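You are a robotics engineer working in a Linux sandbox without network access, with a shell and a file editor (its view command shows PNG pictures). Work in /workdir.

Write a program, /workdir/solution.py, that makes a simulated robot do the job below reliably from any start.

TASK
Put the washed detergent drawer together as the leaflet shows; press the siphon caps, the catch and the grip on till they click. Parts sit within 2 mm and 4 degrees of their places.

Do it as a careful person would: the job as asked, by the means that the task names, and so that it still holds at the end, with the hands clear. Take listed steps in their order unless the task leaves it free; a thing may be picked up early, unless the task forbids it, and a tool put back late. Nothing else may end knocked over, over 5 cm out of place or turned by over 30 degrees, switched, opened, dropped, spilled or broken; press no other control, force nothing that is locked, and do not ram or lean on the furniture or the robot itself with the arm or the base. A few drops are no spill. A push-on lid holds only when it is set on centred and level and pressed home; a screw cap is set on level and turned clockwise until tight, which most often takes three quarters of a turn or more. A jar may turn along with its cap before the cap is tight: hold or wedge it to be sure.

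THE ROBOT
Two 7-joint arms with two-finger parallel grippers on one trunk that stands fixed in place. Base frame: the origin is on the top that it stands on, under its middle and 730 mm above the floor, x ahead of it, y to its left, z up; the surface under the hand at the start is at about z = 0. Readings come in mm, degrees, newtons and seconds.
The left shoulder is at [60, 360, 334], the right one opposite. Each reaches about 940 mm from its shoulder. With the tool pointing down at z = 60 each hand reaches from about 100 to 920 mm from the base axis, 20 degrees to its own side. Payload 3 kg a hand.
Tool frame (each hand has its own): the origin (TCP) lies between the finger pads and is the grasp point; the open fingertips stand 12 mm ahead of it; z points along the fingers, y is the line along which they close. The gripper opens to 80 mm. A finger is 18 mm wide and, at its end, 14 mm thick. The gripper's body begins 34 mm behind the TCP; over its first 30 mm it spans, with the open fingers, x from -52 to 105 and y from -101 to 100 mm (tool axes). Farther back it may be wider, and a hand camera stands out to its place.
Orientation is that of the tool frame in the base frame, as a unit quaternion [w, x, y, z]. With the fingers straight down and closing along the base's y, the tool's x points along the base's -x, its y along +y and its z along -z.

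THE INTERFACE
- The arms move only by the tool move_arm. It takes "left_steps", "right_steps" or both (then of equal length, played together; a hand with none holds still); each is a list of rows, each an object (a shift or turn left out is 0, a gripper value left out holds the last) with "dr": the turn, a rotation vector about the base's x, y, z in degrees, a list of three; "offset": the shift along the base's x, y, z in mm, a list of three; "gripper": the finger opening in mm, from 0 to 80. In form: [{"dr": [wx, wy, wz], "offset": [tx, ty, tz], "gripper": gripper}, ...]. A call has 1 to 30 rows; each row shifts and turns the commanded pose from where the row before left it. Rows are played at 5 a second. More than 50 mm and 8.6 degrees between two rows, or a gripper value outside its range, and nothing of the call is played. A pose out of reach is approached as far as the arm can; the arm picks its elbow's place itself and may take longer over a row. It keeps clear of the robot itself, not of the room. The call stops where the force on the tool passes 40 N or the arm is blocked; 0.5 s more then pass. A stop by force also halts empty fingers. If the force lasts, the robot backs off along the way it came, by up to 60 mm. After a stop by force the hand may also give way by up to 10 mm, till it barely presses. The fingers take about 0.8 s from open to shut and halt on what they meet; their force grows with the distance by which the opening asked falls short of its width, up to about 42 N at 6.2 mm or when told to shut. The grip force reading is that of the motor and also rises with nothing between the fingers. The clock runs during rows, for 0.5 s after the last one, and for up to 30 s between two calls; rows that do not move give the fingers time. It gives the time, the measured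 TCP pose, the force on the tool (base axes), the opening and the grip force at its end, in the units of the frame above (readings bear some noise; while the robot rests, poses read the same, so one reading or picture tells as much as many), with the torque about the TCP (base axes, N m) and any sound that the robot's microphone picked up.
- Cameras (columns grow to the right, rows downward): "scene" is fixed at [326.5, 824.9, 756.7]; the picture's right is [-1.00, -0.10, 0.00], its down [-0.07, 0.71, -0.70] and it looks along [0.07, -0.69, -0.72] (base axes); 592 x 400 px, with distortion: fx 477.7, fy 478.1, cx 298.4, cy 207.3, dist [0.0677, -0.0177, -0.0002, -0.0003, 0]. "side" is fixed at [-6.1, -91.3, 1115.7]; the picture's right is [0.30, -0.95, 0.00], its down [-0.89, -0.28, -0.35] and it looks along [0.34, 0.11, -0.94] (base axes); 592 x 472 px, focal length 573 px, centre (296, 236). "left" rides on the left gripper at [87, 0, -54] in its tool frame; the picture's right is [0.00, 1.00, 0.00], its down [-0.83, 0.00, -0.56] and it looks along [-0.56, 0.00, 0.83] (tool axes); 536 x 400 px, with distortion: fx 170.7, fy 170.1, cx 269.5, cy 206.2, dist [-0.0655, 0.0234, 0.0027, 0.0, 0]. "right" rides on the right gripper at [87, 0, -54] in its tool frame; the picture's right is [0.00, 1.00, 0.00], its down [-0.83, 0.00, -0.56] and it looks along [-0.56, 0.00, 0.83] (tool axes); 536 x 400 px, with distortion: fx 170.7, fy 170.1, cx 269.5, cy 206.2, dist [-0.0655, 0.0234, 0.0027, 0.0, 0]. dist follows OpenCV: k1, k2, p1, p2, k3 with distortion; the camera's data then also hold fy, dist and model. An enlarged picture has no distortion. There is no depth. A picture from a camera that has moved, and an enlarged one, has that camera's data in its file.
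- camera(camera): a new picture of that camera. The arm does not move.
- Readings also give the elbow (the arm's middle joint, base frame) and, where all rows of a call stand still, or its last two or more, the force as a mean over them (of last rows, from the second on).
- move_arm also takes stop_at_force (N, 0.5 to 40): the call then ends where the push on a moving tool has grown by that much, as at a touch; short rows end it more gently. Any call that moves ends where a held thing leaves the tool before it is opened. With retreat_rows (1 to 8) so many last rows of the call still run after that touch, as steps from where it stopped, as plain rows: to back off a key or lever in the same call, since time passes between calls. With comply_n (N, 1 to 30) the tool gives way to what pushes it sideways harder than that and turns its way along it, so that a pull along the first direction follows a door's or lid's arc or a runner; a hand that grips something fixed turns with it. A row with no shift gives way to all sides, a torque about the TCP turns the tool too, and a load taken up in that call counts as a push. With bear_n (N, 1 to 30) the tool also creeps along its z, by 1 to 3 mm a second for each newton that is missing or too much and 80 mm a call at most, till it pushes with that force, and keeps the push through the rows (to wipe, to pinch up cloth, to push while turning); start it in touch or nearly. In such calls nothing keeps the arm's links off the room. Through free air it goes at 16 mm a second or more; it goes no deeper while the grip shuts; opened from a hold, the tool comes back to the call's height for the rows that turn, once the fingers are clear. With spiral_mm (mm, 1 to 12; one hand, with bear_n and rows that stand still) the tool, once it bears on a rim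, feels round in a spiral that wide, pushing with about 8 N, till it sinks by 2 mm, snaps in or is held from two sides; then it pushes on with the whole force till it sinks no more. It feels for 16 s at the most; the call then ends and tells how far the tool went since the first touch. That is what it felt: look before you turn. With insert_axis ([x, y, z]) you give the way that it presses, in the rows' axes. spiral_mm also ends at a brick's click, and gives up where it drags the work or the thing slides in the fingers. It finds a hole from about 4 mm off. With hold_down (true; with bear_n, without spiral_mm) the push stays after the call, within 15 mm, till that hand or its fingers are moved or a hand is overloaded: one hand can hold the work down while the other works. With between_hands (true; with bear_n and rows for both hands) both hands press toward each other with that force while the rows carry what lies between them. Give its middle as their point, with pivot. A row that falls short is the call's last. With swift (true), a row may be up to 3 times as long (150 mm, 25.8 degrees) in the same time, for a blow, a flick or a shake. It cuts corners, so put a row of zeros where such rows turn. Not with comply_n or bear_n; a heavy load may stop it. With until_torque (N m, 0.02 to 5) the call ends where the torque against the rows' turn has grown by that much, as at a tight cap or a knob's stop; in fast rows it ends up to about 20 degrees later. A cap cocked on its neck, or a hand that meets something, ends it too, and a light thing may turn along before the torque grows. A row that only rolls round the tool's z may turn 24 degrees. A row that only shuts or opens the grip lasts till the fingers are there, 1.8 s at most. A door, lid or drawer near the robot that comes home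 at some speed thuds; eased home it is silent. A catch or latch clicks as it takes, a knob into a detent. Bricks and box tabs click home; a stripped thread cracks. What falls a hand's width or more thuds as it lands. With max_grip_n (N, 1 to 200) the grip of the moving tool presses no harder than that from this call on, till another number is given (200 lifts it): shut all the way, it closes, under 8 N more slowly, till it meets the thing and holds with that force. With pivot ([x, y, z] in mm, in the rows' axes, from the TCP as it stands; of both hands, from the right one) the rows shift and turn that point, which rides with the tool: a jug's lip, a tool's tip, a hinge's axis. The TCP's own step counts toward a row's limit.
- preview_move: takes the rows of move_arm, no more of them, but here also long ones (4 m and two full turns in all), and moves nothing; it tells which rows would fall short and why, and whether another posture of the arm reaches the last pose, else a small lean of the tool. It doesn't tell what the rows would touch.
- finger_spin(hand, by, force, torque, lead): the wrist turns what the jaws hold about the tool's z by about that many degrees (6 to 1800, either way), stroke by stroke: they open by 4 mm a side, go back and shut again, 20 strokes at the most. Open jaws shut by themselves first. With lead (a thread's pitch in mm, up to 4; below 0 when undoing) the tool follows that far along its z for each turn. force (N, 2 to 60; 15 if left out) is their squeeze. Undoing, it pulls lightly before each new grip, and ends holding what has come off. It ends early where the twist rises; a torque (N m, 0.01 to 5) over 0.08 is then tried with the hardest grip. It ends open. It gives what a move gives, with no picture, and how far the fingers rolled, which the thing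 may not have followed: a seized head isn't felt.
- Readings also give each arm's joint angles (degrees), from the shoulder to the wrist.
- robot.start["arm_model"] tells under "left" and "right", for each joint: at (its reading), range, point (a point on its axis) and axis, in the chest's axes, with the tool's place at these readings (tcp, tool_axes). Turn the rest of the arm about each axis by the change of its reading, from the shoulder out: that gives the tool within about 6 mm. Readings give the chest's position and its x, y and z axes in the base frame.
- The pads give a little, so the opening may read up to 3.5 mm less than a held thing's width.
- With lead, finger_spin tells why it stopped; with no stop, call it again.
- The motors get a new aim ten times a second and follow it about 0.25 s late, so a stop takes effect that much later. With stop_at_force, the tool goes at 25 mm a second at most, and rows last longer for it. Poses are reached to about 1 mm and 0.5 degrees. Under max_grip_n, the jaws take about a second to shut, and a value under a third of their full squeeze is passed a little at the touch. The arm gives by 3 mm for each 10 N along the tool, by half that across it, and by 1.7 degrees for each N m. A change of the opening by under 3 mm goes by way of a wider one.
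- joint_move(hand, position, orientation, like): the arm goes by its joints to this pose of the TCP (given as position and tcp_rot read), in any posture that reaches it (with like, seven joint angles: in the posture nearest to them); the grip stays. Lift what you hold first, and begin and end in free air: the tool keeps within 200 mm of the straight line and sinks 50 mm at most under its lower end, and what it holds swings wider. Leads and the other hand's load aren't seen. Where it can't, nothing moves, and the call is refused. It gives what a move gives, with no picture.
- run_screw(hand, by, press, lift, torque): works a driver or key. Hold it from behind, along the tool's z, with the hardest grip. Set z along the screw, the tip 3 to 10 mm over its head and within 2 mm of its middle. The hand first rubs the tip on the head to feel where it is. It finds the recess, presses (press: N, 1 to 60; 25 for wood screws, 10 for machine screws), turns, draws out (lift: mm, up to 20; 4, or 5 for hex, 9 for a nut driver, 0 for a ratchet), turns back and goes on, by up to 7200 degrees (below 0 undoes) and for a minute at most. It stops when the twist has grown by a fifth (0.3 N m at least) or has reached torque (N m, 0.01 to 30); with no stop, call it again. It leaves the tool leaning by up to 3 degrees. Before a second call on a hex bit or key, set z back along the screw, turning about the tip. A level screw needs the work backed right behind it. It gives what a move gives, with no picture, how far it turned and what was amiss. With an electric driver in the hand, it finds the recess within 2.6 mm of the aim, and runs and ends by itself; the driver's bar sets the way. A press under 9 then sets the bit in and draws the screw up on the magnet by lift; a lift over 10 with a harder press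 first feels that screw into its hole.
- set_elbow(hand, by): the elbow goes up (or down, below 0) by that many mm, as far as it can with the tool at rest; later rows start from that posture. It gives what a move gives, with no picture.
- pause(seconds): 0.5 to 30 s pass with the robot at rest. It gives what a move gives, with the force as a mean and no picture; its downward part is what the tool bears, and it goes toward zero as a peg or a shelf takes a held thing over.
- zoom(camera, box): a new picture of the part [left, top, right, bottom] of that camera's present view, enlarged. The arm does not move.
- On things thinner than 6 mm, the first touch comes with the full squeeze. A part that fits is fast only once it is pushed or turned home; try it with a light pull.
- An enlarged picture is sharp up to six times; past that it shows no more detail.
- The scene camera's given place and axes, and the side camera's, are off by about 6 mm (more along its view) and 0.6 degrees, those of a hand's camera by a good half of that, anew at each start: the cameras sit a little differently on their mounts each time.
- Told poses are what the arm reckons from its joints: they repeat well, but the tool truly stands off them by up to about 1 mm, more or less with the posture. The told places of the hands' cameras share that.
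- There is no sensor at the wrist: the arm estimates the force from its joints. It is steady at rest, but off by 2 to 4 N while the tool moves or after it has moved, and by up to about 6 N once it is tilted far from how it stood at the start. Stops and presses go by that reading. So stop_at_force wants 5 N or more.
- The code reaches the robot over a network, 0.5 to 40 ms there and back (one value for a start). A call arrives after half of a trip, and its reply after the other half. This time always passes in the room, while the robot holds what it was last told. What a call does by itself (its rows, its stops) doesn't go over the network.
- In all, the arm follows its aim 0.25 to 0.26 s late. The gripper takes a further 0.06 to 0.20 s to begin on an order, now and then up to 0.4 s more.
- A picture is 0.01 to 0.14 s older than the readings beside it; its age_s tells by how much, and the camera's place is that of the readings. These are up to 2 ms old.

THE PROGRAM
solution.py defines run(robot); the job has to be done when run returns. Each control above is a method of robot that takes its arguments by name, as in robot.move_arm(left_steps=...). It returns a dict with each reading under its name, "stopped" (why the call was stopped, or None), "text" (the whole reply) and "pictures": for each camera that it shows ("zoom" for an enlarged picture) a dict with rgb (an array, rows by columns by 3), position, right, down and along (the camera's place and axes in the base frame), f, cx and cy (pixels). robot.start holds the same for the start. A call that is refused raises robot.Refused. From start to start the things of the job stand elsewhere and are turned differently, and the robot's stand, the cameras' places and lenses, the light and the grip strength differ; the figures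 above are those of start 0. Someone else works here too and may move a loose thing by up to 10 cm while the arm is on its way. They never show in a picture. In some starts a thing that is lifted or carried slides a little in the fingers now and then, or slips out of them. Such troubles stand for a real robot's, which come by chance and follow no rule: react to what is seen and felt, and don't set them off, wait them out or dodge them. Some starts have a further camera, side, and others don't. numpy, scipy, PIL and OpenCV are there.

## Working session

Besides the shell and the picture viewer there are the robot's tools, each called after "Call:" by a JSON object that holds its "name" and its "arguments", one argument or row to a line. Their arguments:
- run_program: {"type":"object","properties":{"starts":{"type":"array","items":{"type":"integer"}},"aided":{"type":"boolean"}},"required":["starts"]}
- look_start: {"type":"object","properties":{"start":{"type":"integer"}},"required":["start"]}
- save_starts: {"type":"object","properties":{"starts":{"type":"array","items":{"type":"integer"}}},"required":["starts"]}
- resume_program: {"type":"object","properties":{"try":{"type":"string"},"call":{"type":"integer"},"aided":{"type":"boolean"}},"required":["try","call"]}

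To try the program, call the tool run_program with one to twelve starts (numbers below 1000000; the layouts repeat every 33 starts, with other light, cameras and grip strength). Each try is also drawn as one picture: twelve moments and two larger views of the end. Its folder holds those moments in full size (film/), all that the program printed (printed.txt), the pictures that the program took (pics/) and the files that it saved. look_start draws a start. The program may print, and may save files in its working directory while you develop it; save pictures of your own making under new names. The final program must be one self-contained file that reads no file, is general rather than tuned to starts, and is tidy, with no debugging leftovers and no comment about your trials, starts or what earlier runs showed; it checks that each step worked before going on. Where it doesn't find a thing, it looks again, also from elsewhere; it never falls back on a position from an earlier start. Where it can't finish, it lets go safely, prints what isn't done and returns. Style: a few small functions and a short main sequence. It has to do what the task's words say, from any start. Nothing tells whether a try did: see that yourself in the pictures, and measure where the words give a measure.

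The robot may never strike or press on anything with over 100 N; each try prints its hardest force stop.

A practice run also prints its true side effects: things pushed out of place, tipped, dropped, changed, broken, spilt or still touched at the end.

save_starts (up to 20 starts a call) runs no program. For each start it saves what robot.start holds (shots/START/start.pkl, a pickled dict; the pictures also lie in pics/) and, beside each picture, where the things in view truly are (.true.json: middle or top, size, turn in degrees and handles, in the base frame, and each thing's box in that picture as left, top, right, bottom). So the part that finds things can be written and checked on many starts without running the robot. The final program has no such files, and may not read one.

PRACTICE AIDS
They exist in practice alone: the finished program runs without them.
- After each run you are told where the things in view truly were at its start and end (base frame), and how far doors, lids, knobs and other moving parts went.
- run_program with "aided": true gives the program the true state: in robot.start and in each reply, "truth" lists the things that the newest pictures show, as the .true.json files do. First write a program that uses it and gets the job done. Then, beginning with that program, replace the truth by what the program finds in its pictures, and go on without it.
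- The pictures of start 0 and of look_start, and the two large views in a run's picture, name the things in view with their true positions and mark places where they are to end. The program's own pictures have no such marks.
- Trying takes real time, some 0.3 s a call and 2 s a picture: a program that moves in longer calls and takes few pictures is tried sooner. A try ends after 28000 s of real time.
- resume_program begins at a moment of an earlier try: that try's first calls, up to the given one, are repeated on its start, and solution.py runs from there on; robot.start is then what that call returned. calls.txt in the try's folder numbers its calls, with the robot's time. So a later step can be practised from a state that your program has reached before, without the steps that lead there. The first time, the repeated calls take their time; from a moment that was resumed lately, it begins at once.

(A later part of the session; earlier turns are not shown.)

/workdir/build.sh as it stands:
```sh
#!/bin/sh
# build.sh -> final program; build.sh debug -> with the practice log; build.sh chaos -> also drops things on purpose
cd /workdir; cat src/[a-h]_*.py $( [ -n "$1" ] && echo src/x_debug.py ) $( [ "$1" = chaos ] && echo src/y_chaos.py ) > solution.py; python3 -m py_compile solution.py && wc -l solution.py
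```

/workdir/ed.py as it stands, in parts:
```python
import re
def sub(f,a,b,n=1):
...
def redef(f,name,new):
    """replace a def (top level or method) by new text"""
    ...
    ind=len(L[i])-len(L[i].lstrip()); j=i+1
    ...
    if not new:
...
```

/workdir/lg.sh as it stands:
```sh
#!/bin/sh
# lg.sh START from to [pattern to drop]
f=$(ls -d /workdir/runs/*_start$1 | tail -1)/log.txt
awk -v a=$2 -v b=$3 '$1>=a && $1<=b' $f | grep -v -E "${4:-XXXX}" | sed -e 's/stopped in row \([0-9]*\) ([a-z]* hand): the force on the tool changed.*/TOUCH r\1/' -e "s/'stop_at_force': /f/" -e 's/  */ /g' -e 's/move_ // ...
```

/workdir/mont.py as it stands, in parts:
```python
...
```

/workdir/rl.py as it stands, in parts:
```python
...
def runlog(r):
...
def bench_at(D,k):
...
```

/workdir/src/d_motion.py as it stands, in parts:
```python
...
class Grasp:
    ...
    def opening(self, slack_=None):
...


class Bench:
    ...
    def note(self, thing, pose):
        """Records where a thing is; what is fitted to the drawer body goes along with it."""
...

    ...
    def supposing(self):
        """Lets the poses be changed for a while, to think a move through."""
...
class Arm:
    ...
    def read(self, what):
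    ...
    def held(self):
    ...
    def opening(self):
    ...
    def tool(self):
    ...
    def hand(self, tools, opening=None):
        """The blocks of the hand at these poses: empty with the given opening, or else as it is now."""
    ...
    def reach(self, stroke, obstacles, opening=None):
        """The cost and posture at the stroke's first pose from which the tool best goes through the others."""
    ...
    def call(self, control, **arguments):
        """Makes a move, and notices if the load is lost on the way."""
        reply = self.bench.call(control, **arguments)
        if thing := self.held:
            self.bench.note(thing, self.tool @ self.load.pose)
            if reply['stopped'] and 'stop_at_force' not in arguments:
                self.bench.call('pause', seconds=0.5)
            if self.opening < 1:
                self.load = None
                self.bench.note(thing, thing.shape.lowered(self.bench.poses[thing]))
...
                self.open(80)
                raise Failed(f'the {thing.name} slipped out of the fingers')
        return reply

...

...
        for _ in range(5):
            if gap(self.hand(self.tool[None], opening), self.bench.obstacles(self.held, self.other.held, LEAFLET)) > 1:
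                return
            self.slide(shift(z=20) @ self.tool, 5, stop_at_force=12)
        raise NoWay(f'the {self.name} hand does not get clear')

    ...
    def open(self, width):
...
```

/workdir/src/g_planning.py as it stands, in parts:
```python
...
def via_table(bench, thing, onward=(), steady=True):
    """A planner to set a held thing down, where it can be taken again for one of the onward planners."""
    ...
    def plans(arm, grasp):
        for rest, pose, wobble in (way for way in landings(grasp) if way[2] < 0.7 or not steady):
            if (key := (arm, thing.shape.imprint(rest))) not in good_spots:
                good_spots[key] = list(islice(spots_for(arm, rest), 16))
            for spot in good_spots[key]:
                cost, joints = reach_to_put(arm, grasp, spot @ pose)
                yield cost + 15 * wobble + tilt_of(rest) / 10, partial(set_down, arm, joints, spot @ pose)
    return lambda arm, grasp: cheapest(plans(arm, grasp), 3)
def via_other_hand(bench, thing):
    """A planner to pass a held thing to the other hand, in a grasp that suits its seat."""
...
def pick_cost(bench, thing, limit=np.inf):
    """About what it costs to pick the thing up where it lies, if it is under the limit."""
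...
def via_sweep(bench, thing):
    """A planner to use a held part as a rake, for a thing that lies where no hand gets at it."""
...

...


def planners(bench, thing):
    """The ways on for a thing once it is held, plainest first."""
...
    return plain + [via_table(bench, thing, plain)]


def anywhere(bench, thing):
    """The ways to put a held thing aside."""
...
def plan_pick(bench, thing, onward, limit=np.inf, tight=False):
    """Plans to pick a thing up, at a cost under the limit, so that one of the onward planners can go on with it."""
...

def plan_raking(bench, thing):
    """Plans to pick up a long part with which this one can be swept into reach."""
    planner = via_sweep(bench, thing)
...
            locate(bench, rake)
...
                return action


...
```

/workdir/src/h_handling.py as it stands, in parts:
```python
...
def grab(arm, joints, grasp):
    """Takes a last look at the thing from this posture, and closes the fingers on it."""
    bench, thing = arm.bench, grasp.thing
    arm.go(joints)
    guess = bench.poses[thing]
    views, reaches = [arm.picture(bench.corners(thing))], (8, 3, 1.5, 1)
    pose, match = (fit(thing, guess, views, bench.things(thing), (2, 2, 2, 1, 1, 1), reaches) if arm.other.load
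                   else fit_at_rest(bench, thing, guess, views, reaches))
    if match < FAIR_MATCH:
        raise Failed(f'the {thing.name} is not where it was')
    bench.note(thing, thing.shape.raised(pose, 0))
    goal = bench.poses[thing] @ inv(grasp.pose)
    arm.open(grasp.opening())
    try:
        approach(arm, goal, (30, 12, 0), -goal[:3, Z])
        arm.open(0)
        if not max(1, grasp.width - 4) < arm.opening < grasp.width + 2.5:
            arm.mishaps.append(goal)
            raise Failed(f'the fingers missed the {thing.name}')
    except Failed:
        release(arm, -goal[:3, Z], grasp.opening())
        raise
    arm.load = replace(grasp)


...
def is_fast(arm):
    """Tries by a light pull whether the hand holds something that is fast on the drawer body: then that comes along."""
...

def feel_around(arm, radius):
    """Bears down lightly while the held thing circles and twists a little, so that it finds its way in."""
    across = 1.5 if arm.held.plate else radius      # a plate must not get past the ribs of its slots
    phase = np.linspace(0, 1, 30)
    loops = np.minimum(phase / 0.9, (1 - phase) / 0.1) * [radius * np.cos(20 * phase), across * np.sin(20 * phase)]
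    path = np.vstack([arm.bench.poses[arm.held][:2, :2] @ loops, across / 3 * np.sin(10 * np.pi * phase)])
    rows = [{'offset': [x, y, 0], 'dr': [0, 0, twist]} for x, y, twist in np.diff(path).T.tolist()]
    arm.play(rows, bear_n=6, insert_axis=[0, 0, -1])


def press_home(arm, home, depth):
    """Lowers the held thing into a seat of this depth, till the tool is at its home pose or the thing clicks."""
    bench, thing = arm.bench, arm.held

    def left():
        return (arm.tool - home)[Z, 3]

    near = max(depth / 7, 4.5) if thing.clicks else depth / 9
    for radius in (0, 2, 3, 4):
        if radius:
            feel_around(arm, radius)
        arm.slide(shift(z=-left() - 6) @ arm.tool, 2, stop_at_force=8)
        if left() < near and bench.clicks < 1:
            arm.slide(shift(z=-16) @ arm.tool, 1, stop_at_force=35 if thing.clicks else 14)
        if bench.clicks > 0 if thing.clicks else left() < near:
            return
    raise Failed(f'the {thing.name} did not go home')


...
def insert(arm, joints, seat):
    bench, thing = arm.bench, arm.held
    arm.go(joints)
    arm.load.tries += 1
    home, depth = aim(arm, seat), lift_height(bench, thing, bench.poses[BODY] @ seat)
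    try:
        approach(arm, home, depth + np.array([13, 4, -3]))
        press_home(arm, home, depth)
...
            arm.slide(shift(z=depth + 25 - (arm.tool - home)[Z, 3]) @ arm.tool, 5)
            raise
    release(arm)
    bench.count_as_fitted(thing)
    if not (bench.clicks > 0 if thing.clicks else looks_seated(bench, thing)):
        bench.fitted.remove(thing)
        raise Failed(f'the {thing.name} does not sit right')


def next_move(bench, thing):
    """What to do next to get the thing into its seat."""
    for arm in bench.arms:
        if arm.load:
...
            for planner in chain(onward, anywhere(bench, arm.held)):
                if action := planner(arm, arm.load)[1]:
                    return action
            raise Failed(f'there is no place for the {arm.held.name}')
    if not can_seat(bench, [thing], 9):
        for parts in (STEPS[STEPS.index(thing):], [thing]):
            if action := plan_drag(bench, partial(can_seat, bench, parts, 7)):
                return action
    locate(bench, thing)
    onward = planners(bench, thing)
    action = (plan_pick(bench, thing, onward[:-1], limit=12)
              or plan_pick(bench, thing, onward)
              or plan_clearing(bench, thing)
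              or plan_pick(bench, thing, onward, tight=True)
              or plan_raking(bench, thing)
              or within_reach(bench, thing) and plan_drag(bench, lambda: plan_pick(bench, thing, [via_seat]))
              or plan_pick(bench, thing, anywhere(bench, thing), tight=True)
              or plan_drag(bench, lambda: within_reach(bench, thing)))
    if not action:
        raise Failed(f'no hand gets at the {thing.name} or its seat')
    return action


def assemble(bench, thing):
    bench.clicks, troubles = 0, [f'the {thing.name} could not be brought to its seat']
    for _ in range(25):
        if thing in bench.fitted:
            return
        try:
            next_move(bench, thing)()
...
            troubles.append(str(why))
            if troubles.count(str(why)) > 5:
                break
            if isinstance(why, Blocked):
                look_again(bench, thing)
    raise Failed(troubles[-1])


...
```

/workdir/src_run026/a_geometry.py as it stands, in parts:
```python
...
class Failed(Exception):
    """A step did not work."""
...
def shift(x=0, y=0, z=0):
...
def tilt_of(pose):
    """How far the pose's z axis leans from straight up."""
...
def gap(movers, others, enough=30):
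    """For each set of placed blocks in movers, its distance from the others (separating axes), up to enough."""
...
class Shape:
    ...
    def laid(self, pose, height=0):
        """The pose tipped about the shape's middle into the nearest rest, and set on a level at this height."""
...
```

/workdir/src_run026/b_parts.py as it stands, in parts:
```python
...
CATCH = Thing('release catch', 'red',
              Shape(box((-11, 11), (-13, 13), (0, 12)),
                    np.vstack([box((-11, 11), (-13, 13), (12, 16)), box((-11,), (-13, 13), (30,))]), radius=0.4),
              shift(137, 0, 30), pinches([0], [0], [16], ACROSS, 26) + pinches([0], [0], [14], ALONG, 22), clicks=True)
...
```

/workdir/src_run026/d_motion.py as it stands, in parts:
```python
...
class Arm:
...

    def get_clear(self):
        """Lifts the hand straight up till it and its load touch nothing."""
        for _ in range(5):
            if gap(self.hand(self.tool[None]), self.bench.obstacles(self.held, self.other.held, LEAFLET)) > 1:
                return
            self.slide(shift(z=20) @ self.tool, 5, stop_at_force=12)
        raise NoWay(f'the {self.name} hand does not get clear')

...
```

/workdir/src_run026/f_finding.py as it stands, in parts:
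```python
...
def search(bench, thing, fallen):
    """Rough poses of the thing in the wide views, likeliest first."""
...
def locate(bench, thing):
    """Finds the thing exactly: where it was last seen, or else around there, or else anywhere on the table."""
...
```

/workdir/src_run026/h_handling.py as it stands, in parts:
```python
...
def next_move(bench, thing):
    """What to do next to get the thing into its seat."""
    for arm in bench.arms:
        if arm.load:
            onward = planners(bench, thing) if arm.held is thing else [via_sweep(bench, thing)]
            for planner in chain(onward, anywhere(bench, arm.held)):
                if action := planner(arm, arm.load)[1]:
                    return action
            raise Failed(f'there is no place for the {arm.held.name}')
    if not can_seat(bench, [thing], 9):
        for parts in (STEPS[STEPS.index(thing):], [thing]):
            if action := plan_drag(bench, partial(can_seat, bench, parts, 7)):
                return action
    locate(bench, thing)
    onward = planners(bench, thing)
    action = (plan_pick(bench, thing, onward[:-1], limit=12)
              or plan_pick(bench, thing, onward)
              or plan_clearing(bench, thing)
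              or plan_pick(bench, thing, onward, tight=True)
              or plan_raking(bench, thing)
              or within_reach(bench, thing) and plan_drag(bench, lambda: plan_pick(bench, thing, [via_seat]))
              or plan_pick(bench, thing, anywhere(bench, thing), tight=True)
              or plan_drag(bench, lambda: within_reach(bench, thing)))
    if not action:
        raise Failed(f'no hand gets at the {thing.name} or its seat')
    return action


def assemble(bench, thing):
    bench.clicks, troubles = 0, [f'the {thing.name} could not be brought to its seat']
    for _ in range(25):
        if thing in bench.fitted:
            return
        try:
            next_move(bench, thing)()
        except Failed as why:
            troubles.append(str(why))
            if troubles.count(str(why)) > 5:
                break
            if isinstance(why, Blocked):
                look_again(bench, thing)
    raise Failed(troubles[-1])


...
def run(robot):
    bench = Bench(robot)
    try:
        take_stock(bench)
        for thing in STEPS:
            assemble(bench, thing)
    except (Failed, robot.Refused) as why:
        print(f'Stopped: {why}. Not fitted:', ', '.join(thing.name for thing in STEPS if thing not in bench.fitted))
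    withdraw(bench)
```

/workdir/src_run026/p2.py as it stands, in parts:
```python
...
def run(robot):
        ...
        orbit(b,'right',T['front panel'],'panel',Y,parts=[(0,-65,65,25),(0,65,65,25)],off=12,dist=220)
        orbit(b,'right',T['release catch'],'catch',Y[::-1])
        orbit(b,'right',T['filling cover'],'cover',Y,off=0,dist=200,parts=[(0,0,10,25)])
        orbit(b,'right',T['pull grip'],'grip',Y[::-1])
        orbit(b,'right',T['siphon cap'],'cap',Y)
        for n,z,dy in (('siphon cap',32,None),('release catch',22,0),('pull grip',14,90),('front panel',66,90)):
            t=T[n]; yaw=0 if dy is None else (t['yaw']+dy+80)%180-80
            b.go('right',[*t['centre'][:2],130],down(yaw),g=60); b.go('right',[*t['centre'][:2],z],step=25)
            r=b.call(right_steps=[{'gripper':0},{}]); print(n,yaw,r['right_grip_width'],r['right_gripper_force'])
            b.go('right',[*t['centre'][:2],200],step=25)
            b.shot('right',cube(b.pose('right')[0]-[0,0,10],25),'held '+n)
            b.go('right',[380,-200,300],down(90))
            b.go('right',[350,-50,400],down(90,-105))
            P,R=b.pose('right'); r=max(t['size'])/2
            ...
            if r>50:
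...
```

```bash
cd /workdir; rm -rf src_run026; cp -r src src_run026; python3 - <<'EOF'
from ed import *
import glob
def where(s): return [f for f in glob.glob('src/[a-h]_*.py') if s in open(f).read()][0].split('/')[1][0]
A=where('def get_clear'); G=where('def plan_raking'); H='h'
sub(A,"""                self.open(80)
                raise Failed(f'the {thing.name} slipped""","""                self.get_clear(80)
                self.open(80)
                raise Failed(f'the {thing.name} slipped""")
sub(A,'''    def get_clear(self):
        """Lifts the hand straight up till it and its load touch nothing."""
        for _ in range(5):
            if gap(self.hand(self.tool[None]), self''','''    def get_clear(self, opening=None):
        """Lifts the hand straight up till it touches nothing, as it is now or with the given opening."""
        for _ in range(5):
            if gap(self.hand(self.tool[None], opening), self''')
redef(G,'plan_raking','''def plan_raking(bench, thing):
    """Plans to pick up a long part with which this one can be swept into reach."""
    planner = via_sweep(bench, thing)
    for rake in (part for part in (COVER, PANEL, GRIP) if part not in bench.fitted + [thing]):
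        if plan_pick(bench, rake, now_or_regrasped(bench, rake, planner)):
            locate(bench, rake)
            if action := plan_pick(bench, rake, now_or_regrasped(bench, rake, planner)):
                return action
''')
sub(G,'''def planners(bench, thing):
    """The ways on for a thing once it is held, plainest first."""
    plain = [via_seat, via_table(bench, thing, [via_seat]), via_other_hand(bench, thing)]
''','''def now_or_regrasped(bench, thing, planner):
    return [planner, via_table(bench, thing, [planner])]


def planners(bench, thing):
    """The ways on for a thing once it is held, plainest first."""
    plain = now_or_regrasped(bench, thing, via_seat) + [via_other_hand(bench, thing)]
''')
sub(H,"""            onward = planners(bench, thing) if arm.held is thing else [via_sweep(bench, thing)]
""","""            onward = (planners(bench, thing) if arm.held is thing
                      else now_or_regrasped(bench, arm.held, via_sweep(bench, thing)))
""")
sub(H,"""    except Failed:
        if not any(is_fast(arm) for _ in range(7)):     # a part that sticks is let go, so that it can right itself
""","""    except Failed:      # a part that sticks is let go to right itself, and one that slipped may have dropped in
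        if arm.load and not any(is_fast(arm) for _ in range(7)):
""")
sub(H,"""        except Failed as why:
            troubles.append""","""        except Exception as why:        # whatever went wrong, the next move starts from a fresh look
            troubles.append""")
sub(H,"except (Failed, robot.Refused) as why:","except Exception as why:")
EOF
./build.sh debug; cat > t_rake.py <<'EOF'
from rl import *
import ds
D=runlog('406346'); ks=[i for i,m in enumerate(D['marks']) if m['label'].startswith('next_move release')]
b=bench_at(D,ks[int(sys.argv[1])]); ds.locate=lambda *a:None
if int(sys.argv[1])!=-1: b.poses[PANEL]=bench_at(D,ks[-1]).poses[PANEL]
for _ in range(6):
    t=time.time(); 
    act=plan_raking(b,CATCH) if not any(a.load for a in b.arms) else next_move(b,CATCH)
    if not act: print('none',time.time()-t); break
    n,a=act.func.__name__,act.args; print(n,a[0].name,a[2].thing.name if n=='pick' else (a[2][:3,3],tilt_of(a[2])),round(time.time()-t),flush=True)
    if n=='pick': a[0].load=replace(a[2]); b.readings[a[0].name+'_grip_width']=a[2].width
    elif n=='set_down': b.note(a[0].held,a[0].held.shape.laid(a[2])); a[0].load=None; b.readings[a[0].name+'_grip_width']=80
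    else: break
EOF
(timeout 280 python t_rake.py -1 > /tmp/r0.txt 2>&1 & timeout 280 python t_rake.py 3 > /tmp/r1.txt 2>&1; wait); cat /tmp/r0.txt; echo; cat /tmp/r1.txt
```

```text
1874 solution.py
none 21.373660802841187

pick left pull grip 42
sweep left (array([ 189.6 , -302.82,    2.  ]), np.float64(0.0)) 20
```

```bash
cd /workdir; grep "heard" runs/026_start989199/log.txt | sed 's/  */ /g; s/F \[.*heard/heard/' | cut -c1-120 | tail -4; ./lg.sh 51399 322 376 'joint|camera|zoom|approach|release|next_move|grab|go |is_fast| fit ' 200 | grep -E "press_home l [0-9]|feel_" | sed 's/ l .*->//; s/ w 36.*heard/ heard/; s/ w 36.*//' | tr '\n' ';' | sed 's/press_home/p/g; s/feel_around/f/g; s/ F \[[^]]*\]//g'; echo; echo; for f in runs/02[1-6]_*/log.txt; do grep -H "heard:.*pop" $f | sed 's/  */ /g; s/F \[.*heard/heard/' | cut -c6-150; done
```

```text
 317 646 press_home r move_ 16 [ 0. 0. -31.5] {'stop_at_force': 8} -> [384.2, -357.1, 46.9] heard: snap stopped in row 1
 380 767 press_home l move_ 9 [ 0. 0. -17.2] {'stop_at_force': 8} -> [405.3, -90.1, 92.4] heard: snap stopped in row 9 (
 381 770 release l move_ 1 [0 0 0] -> [405.3, -90.1, 92.4] heard: pop
 391 789 grab l move_ 1 [0 0 0] -> [406.0, -90.3, 90.1] heard: snap
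 322 669 p [424.2, 272.4, 98.3]; 323 670 f [423.7, 271.9, 97.9]; 324 677 p [423.9, 271.8, 98.0]; 325 678 f [423.9, 271.7, 98.0]; 326 684 p [424.0, 272.1, 98.0]; 327 685 f [423.7, 271.5, 97.9]; 328 692 p [423.8, 271.6, 98.0]; 344 714 p [424.5, 272.0, 98.9]; 345 715 f [424.9, 271.5, 98.6]; 346 721 p [424.9, 271.5, 98.4]; 347 723 f [424.6, 271.2, 98.3]; 348 729 p [424.9, 271.4, 98.3]; 349 730 f [424.5, 270.6, 98.2]; 350 736 p [424.4, 270.8, 98.3]; 372 767 p [425.2, 273.4, 98.1]; 373 769 f [425.0, 272.9, 98.0]; 374 775 p [425.2, 273.1, 98.1]; 375 777 f [424.8, 272.5, 91.4] heard: snap; 376 783 p [424.6, 272.6, 91.3];

026_start989199/log.txt: 381 770 release l move_ 1 [0 0 0] -> [405.3, -90.1, 92.4] heard: pop
```

```bash
cd /workdir; cat > t_rake2.py <<'EOF'
from rl import *
import ds
D=runlog('406346'); ks=[i for i,m in enumerate(D['marks']) if m['label'].startswith('next_move release')]
b=bench_at(D,ks[-1]); ds.locate=lambda *a:None
def show(act):
    if not act: return None
    n,a=act.func.__name__,act.args; return n,a[0].name,(a[2].thing.name,a[2].width) if n=='pick' else (a[2][:3,3],tilt_of(a[2])) if n!='hand_over' else ''
if sys.argv[1]=='a':
    for k in range(2):
        pl=via_sweep(b,CATCH); sw=dict(zip(pl.__closure__[0].cell_contents.__code__.co_freevars,[c.cell_contents for c in pl.__closure__[0].cell_contents.__closure__]))['sweeps']
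        print('sweeps',[(round(c,1),p[-1][:2,3].round()) for c,_,p in sw])
        if k==0:
            print('grip reach',pick_cost(b,GRIP),show(plan_pick(b,GRIP,anywhere(b,GRIP))),show(plan_pick(b,GRIP,anywhere(b,GRIP),tight=True)))
            with b.supposing():
                b.note(PANEL,shift(450,-350,0)); print('upright panel',show(plan_pick(b,PANEL,[pl])))
            del b.poses[GRIP]
else:
    for i,p in enumerate(planners(b,PANEL)+anywhere(b,PANEL)):
        t=time.time(); act=plan_pick(b,PANEL,[p]); print(i,show(act),act and show(p(act.args[0],act.args[2])[1]),round(time.time()-t),flush=True)
EOF
(timeout 200 python t_rake2.py a > /tmp/r0.txt 2>&1 & timeout 200 python t_rake2.py b > /tmp/r1.txt 2>&1; wait); cat /tmp/r0.txt; echo; cat /tmp/r1.txt
```

```text
sweeps [(np.float64(4.4), array([100.,   0.])), (np.float64(6.2), array([97., 26.])), (np.float64(0.9), array([87., 50.])), (np.float64(6.3), array([ 26., -97.])), (np.float64(5.7), array([ 50., -87.])), (np.float64(5.7), array([ 71., -71.])), (np.float64(5.2), array([ 87., -50.])), (np.float64(3.4), array([ 97., -26.])), (np.float64(3.4), array([60.,  0.])), (np.float64(5.7), array([58., 16.])), (np.float64(6.8), array([ 30., -52.])), (np.float64(5.8), array([ 42., -42.])), (np.float64(3.0), array([ 52., -30.])), (np.float64(2.5), array([ 58., -16.]))]
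grip reach inf None None
upright panel None
sweeps [(np.float64(4.4), array([100.,   0.])), (np.float64(6.2), array([97., 26.])), (np.float64(0.9), array([87., 50.])), (np.float64(0.8), array([71., 71.])), (np.float64(0.8), array([50., 87.])), (np.float64(2.9), array([26., 97.])), (np.float64(6.3), array([  0., 100.])), (np.float64(6.3), array([ 26., -97.])), (np.float64(5.7), array([ 50., -87.])), (np.float64(5.7), array([ 71., -71.])), (np.float64(5.2), array([ 87., -50.])), (np.float64(3.4), array([ 97., -26.])), (np.float64(3.3), array([60.,  0.])), (np.float64(3.5), array([58., 16.])), (np.float64(4.1), array([52., 30.])), (np.float64(5.5), array([42., 42.])), (np.float64(4.8), array([30., 52.])), (np.float64(5.5), array([16., 58.])), (np.float64(6.8), array([ 30., -52.])), (np.float64(5.8), array([ 42., -42.])), (np.float64(3.0), array([ 52., -30.])), (np.float64(2.5), array([ 58., -16.]))]

0 None None 1
1 None None 1
2 ('pick', 'right', ('front panel', 73)) ('hand_over', 'right', '') 11
3 ('pick', 'right', ('front panel', 73)) ('set_down', 'right', (array([ 415., -215.,   11.]), np.float64(90.0))) 9
4 None None 1
5 ('pick', 'right', ('front panel', 73)) ('set_down', 'right', (array([ 415., -215.,   11.]), np.float64(90.0))) 1
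6 ('pick', 'right', ('front panel', 73)) ('set_down', 'right', (array([ 455., -175.,   11.]), np.float64(90.0))) 2
```

```bash
cd /workdir; for f in runs/0[01]*/log.txt runs/020*/log.txt; do grep -H "heard:.*pop" $f | sed 's/  */ /g; s/ w .*heard/ heard/' | cut -c6-170; done; grep -h -B1 -A2 "heard: pop" runs/026_start989199/log.txt | sed 's/  */ /g' | cut -c1-150; python3 - <<'EOF'
import glob,re,collections
C=collections.Counter()
for f in glob.glob('/workdir/runs/02[1-6]_*/log.txt'):
    for l in open(f):
        if '> assemble' in l: th=l.split('> assemble ')[1].strip()
        if 'heard' in l and 'snap' in l: C[th,re.search(r"\{.*?[,}]|$",l)[0]]+=1
for k in sorted(C): print(k,C[k])
EOF
```

```text
014_start87/log.txt: 404 697 release r move_ 1 [0 0 0] -> [185.4, -13.4, 43.3] F [0.7, -0.2, 1.6] heard: pop stops so far: 1, the hardest at 40 N
 380 770 < press_home left cpu 0 
 381 770 release l move_ 1 [0 0 0] -> [405.3, -90.1, 92.4] F [-0.9, -0.5, 0.4] w 46.4 heard: pop
 382 771 release l move_ 5 [ 0. 0. 60.] -> [404.9, -89.7, 152.6] F [-1.5, -0.1, 0.3] w 80.0 
 382 773 < FAILED insert left : the pull grip does not sit right
('blue siphon cap', "{'stop_at_force': 35}") 29
('blue siphon cap', "{'stop_at_force': 8}") 29
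('green siphon cap', "{'bear_n': 6,") 1
('green siphon cap', "{'stop_at_force': 35}") 40
('green siphon cap', "{'stop_at_force': 8}") 17
('pull grip', '') 1
('pull grip', "{'bear_n': 6,") 10
('pull grip', "{'stop_at_force': 35}") 2
('pull grip', "{'stop_at_force': 8}") 45
('release catch', "{'bear_n': 6,") 1
('release catch', "{'stop_at_force': 35}") 2
('release catch', "{'stop_at_force': 8}") 54
```

```bash
cd /workdir && ls && wc -l src/*.py && cat src/h_handling.py
```

```text
__pycache__
body1.pkl
body2.pkl
build.sh
catch.pkl
chk23.py
cols.pkl
ds.py
e1.py
e10.py
e11.py
e12.py
e13.py
e14.py
e15.py
e16.py
e17.py
e18.py
e19.py
e2.py
e20.py
e21.py
e22.py
e23.py
e24.py
e25.py
e26.py
e27.py
e28.py
e3.py
e4.py
e5.py
e6.py
e7.py
e8.py
e9.py
ed.py
edit1.py
edit10.py
edit11.py
edit2.py
edit3.py
edit4.py
edit5.py
edit6.py
edit7.py
edit8.py
edit9.py
fake.py
feel.sh
geo.py
ko.py
ko2.py
ko3.py
ko4.py
ko5.py
ko6.py
ko7.py
lg.py
lg.sh
m_body.py
m_body2.py
m_body3.py
m_left.py
m_right.py
m_under.py
margins.pkl
meas.py
mont.py
mounts.pkl
o1.txt
o2.txt
p0.txt
p1.txt
pics
poses.pkl
rl.py
routes
runs
shots
solution.py
solution_final_a.py
src
src_final_a
src_old1
src_run010
src_run011
src_run014
src_run018
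src_run019
src_run020b
src_run021
src_run022
src_run026
start0
t_aim.py
t_arm.py
t_bias.py
t_col.py
t_fall.py
t_find.py
t_fit.py
t_fit2.py
t_fit3.py
t_flip.py
t_fmap.py
t_leaf.py
t_map.py
t_nr.py
t_nr2.py
t_plan.py
t_prof.py
t_rake.py
t_rake2.py
t_res.py
t_res2.py
t_rmap.py
t_route.py
t_s.py
t_search.py
t_start.py
t_synth.py
t_why.py
tints.pkl
tr.py
   269 src/a_geometry.py
   104 src/b_parts.py
    80 src/c_arm.py
   375 src/d_motion.py
   195 src/e_vision.py
   217 src/f_finding.py
   284 src/g_planning.py
   282 src/h_handling.py
   163 src/old_handling.py
    17 src/p1.py
    41 src/p2.py
    18 src/p3.py
    22 src/p4.py
    21 src/p5.py
    23 src/p6.py
    44 src/p7.py
    12 src/p8.py
    58 src/probe_base.py
    49 src/x_collect.py
    68 src/x_debug.py
    19 src/y_chaos.py
  2361 total
# ---------------------------------------------------------------- handling the things

def approach(arm, goal, distances, back=UP):
    """Goes to a pose by stages, each of which makes up for the lag of the one before."""
    with arm.attempt(goal):
        for distance in distances:
            stage = shift(*back * distance) @ goal
            arm.check(arm.slide(stage, 5, stop_at_force=12), stage, 3)


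def grab(arm, joints, grasp):
    """Takes a last look at the thing from this posture, and closes the fingers on it."""
    bench, thing = arm.bench, grasp.thing
    arm.go(joints)
    guess = bench.poses[thing]
    views, reaches = [arm.picture(bench.corners(thing))], (8, 3, 1.5, 1)
    pose, match = (fit(thing, guess, views, bench.things(thing), (2, 2, 2, 1, 1, 1), reaches) if arm.other.load
                   else fit_at_rest(bench, thing, guess, views, reaches))
    if match < FAIR_MATCH:
        raise Failed(f'the {thing.name} is not where it was')
    bench.note(thing, thing.shape.raised(pose, 0))
    goal = bench.poses[thing] @ inv(grasp.pose)
    arm.open(grasp.opening())
    try:
        approach(arm, goal, (30, 12, 0), -goal[:3, Z])
        arm.open(0)
        if not max(1, grasp.width - 4) < arm.opening < grasp.width + 2.5:
            arm.mishaps.append(goal)
            raise Failed(f'the fingers missed the {thing.name}')
    except Failed:
        release(arm, -goal[:3, Z], grasp.opening())
        raise
    arm.load = replace(grasp)


def release(arm, back=UP, width=None):
    """Lets go, and draws the hand back."""
    arm.load = None
    arm.open(width or arm.opening + RELEASE_SLACK)
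    arm.play(arm.rows(shift(*HOVER * back) @ arm.tool, 15) + [{'gripper': 80}])


def is_fast(arm):
    """Tries by a light pull whether the hand holds something that is fast on the drawer body: then that comes along."""
    bench, start = arm.bench, arm.tool
    if gap(placed(bench.poses[arm.held][None], arm.held.shape.blocks), bench.assembly()) > 5:
        return False
    spot = inv(bench.poses[BODY]) @ bench.poses[arm.held]
    arm.slide(shift(z=10) @ start, 2, stop_at_force=12)
    body, match = fit(BODY, shift(z=4) @ bench.poses[BODY], [arm.picture(bench.corners(BODY))], bench.things(BODY),
                      (3, 3, 6, 3, 3, 1), (14, 6, 2.5, 1.5))
    fast = match > GOOD_MATCH and (body @ spot - spot)[Z, 3] > 4
    if fast:
        arm.slide(start, 2, stop_at_force=12)
    return fast


def pick(arm, joints, grasp):
    bench, thing = arm.bench, grasp.thing
    grab(arm, joints, grasp)
    if not is_fast(arm):
        arm.slide(shift(z=lift_height(bench, thing, bench.poses[thing]) + 25) @ arm.tool, 10)
        return
    release(arm)
    if norm((bench.poses[thing] - bench.poses[BODY] @ thing.seat)[:3, 3]) > 10:
        raise Failed(f'the {thing.name} does not come away from the drawer body')
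    bench.count_as_fitted(thing)


def set_down(arm, joints, pose):
    arm.go(joints)
    arm.slide(shift(z=-4) @ pose @ inv(arm.load.pose), 2, stop_at_force=6)
    release(arm)


def sweep(arm, joints, start, move, thing):
    bench = arm.bench
    arm.go(joints)
    arm.load.tries += 1
    arm.load.pose = inv(arm.tool) @ fit_in_hand(arm, [arm.picture(bench.corners(arm.held))])[0]
    try:
        approach(arm, start @ inv(arm.load.pose), (20, 8, 0))
        arm.slide(move @ arm.tool, 4, stop_at_force=10)
        bench.note(thing, move @ bench.poses[thing])
    finally:
        arm.slide(shift(z=HOVER) @ arm.tool, 10)


def fit_in_hand(arm, views):
    """The pose of the held thing, which may have slid or turned between the fingers, and how well it matches."""
    results, expected = [], arm.tool @ arm.load.pose
    for sag, pivot in ((0, 0), (10, 0), (0, -8), (0, 8), (18, 0), (0, -18), (0, 18)):
        guess = shift(z=-sag) @ arm.tool @ turn(Y, pivot) @ arm.load.pose
        results.append(fit(arm.held, guess, views, arm.bench.things(arm.held), (3, 2, 5, 0.7, 3, 0.7),
                           (14, 6, 2.5, 1.5, 1), arm.tool))
        if results[-1][1] > SURE_MATCH:
            break
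    return max(results, key=lambda result: result[1] - 0.004 * norm(step_between(expected, result[0])))


def hand_over(arm, joints, grasp, other_joints):
    bench, thing, views = arm.bench, arm.held, []
    arm.go(joints)
    arm.load.tries += 1
    while len(views) < 2:
        views.append(look_at(bench.corners(thing), [arm.other], views))
    bench.note(thing, fit_in_hand(arm, views)[0])
    grab(arm.other, other_joints, grasp)
    release(arm, -arm.tool[:3, Z])


def drag_body(arm, joints, grasp, move):
    try:
        grab(arm, joints, grasp)
        arm.slide(move @ arm.tool, 4, stop_at_force=20)
        release(arm)
    finally:
        locate(arm.bench, BODY)


def see_body(arm):
    """The drawer body's pose as this hand's camera sees it from where it is."""
    bench = arm.bench
    view = arm.picture(bench.corners(BODY))
    pose, match = fit_at_rest(bench, BODY, bench.poses[BODY], [view], (10, 4, 2, 1.5))
    if match < GOOD_MATCH:
        locate(bench, BODY)
        raise Failed('the drawer body is not where it was')
    bench.note(BODY, pose)
    return pose


def aim(arm, seat):
    """Measures the held thing and the drawer body together; gives the tool pose that has the thing in its seat."""
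    bench, grasp, thing = arm.bench, arm.load, arm.held
    views, bodies = [arm.picture(bench.corners(thing))], []
    edge_on = thing.plate or thing is PANEL         # as the holding hand's own camera sees it
    unsure = edge_on or fit_in_hand(arm, views)[1] < GOOD_MATCH
    for _ in range(min(2, unsure + grasp.tries - 1)):
        with suppress(NoWay):
            views.append(look_at(bench.corners(thing), [arm.other], views))
            bodies.append(see_body(arm.other))
    arm.other.go(arm.REST)
    body = see_body(arm)
    for view, seen in zip(views[1:], bodies):
        view.tool = body @ inv(seen) @ view.tool
    held, match = fit_in_hand(arm, views)
    if match < FAIR_MATCH:
        raise Failed(f'the {thing.name} is not held as it should be')
    grasp.pose = inv(views[0].tool) @ held
    return body @ seat @ inv(grasp.pose)


def feel_around(arm, radius):
    """Bears down lightly while the held thing circles and twists a little, so that it finds its way in."""
    across = 1.5 if arm.held.plate else radius      # a plate must not get past the ribs of its slots
    phase = np.linspace(0, 1, 30)
    loops = np.minimum(phase / 0.9, (1 - phase) / 0.1) * [radius * np.cos(20 * phase), across * np.sin(20 * phase)]
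    path = np.vstack([arm.bench.poses[arm.held][:2, :2] @ loops, across / 3 * np.sin(10 * np.pi * phase)])
    rows = [{'offset': [x, y, 0], 'dr': [0, 0, twist]} for x, y, twist in np.diff(path).T.tolist()]
    arm.play(rows, bear_n=6, insert_axis=[0, 0, -1])


def press_home(arm, home, depth):
    """Lowers the held thing into a seat of this depth, till the tool is at its home pose or the thing clicks."""
    bench, thing = arm.bench, arm.held

    def left():
        return (arm.tool - home)[Z, 3]

    near = max(depth / 7, 4.5) if thing.clicks else depth / 9
    for radius in (0, 2, 3, 4):
        if radius:
            feel_around(arm, radius)
        arm.slide(shift(z=-left() - 6) @ arm.tool, 2, stop_at_force=8)
        if left() < near and bench.clicks < 1:
            arm.slide(shift(z=-16) @ arm.tool, 1, stop_at_force=35 if thing.clicks else 14)
        if bench.clicks > 0 if thing.clicks else left() < near:
            return
    raise Failed(f'the {thing.name} did not go home')


def looks_seated(bench, thing):
    views, corners = [], thing.shape.bounds
    for _ in range(4):
        with suppress(Failed):
            views.append(look_at(bench.corners(thing), bench.arms, views))
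            see_body(views[-1].arm)
            seat = bench.poses[thing]
            pose, match = fit(thing, seat, views[-1:], bench.things(thing), (0.5, 0.5, 3, 1, 1, 0.5), (6, 2.5, 1.5))
            if match > GOOD_MATCH and abs(carry(pose, corners) - carry(seat, corners)).max() < 2:
                return True
    return False


def insert(arm, joints, seat):
    bench, thing = arm.bench, arm.held
    arm.go(joints)
    arm.load.tries += 1
    home, depth = aim(arm, seat), lift_height(bench, thing, bench.poses[BODY] @ seat)
    try:
        approach(arm, home, depth + np.array([13, 4, -3]))
        press_home(arm, home, depth)
    except Failed:      # a part that sticks is let go to right itself, and one that slipped may have dropped in
        if arm.load and not any(is_fast(arm) for _ in range(7)):
            arm.slide(shift(z=depth + 25 - (arm.tool - home)[Z, 3]) @ arm.tool, 5)
            raise
    release(arm)
    bench.count_as_fitted(thing)
    if not (bench.clicks > 0 if thing.clicks else looks_seated(bench, thing)):
        bench.fitted.remove(thing)
        raise Failed(f'the {thing.name} does not sit right')


def next_move(bench, thing):
    """What to do next to get the thing into its seat."""
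    for arm in bench.arms:
        if arm.load:
            onward = (planners(bench, thing) if arm.held is thing
                      else now_or_regrasped(bench, arm.held, via_sweep(bench, thing)))
            for planner in chain(onward, anywhere(bench, arm.held)):
                if action := planner(arm, arm.load)[1]:
                    return action
            raise Failed(f'there is no place for the {arm.held.name}')
    if not can_seat(bench, [thing], 9):
        for parts in (STEPS[STEPS.index(thing):], [thing]):
            if action := plan_drag(bench, partial(can_seat, bench, parts, 7)):
                return action
    locate(bench, thing)
    onward = planners(bench, thing)
    action = (plan_pick(bench, thing, onward[:-1], limit=12)
              or plan_pick(bench, thing, onward)
              or plan_clearing(bench, thing)
              or plan_pick(bench, thing, onward, tight=True)
              or plan_raking(bench, thing)
              or within_reach(bench, thing) and plan_drag(bench, lambda: plan_pick(bench, thing, [via_seat]))
              or plan_pick(bench, thing, anywhere(bench, thing), tight=True)
              or plan_drag(bench, lambda: within_reach(bench, thing)))
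    if not action:
        raise Failed(f'no hand gets at the {thing.name} or its seat')
    return action


def assemble(bench, thing):
    bench.clicks, troubles = 0, [f'the {thing.name} could not be brought to its seat']
    for _ in range(25):
        if thing in bench.fitted:
            return
        try:
            next_move(bench, thing)()
        except Exception as why:        # whatever went wrong, the next move starts from a fresh look
            troubles.append(str(why))
            if troubles.count(str(why)) > 5:
                break
            if isinstance(why, Blocked):
                look_again(bench, thing)
    raise Failed(troubles[-1])


def withdraw(bench):
    """Sets down what is still held, and takes the hands away."""
    for arm in bench.arms:
        with suppress(Failed):
            if arm.load and (action := via_table(bench, arm.held, steady=False)(arm, arm.load)[1]):
                action()
        with suppress(Failed):
            if arm.load:
                set_down(arm, arm.joints, arm.held.shape.lowered(bench.poses[arm.held]))
    for arm in bench.arms:
        with suppress(Failed):
            arm.go(arm.REST)


def run(robot):
    bench = Bench(robot)
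    try:
        take_stock(bench)
        for thing in STEPS:
            assemble(bench, thing)
    except Exception as why:
        print(f'Stopped: {why}. Not fitted:', ', '.join(thing.name for thing in STEPS if thing not in bench.fitted))
    withdraw(bench)
```

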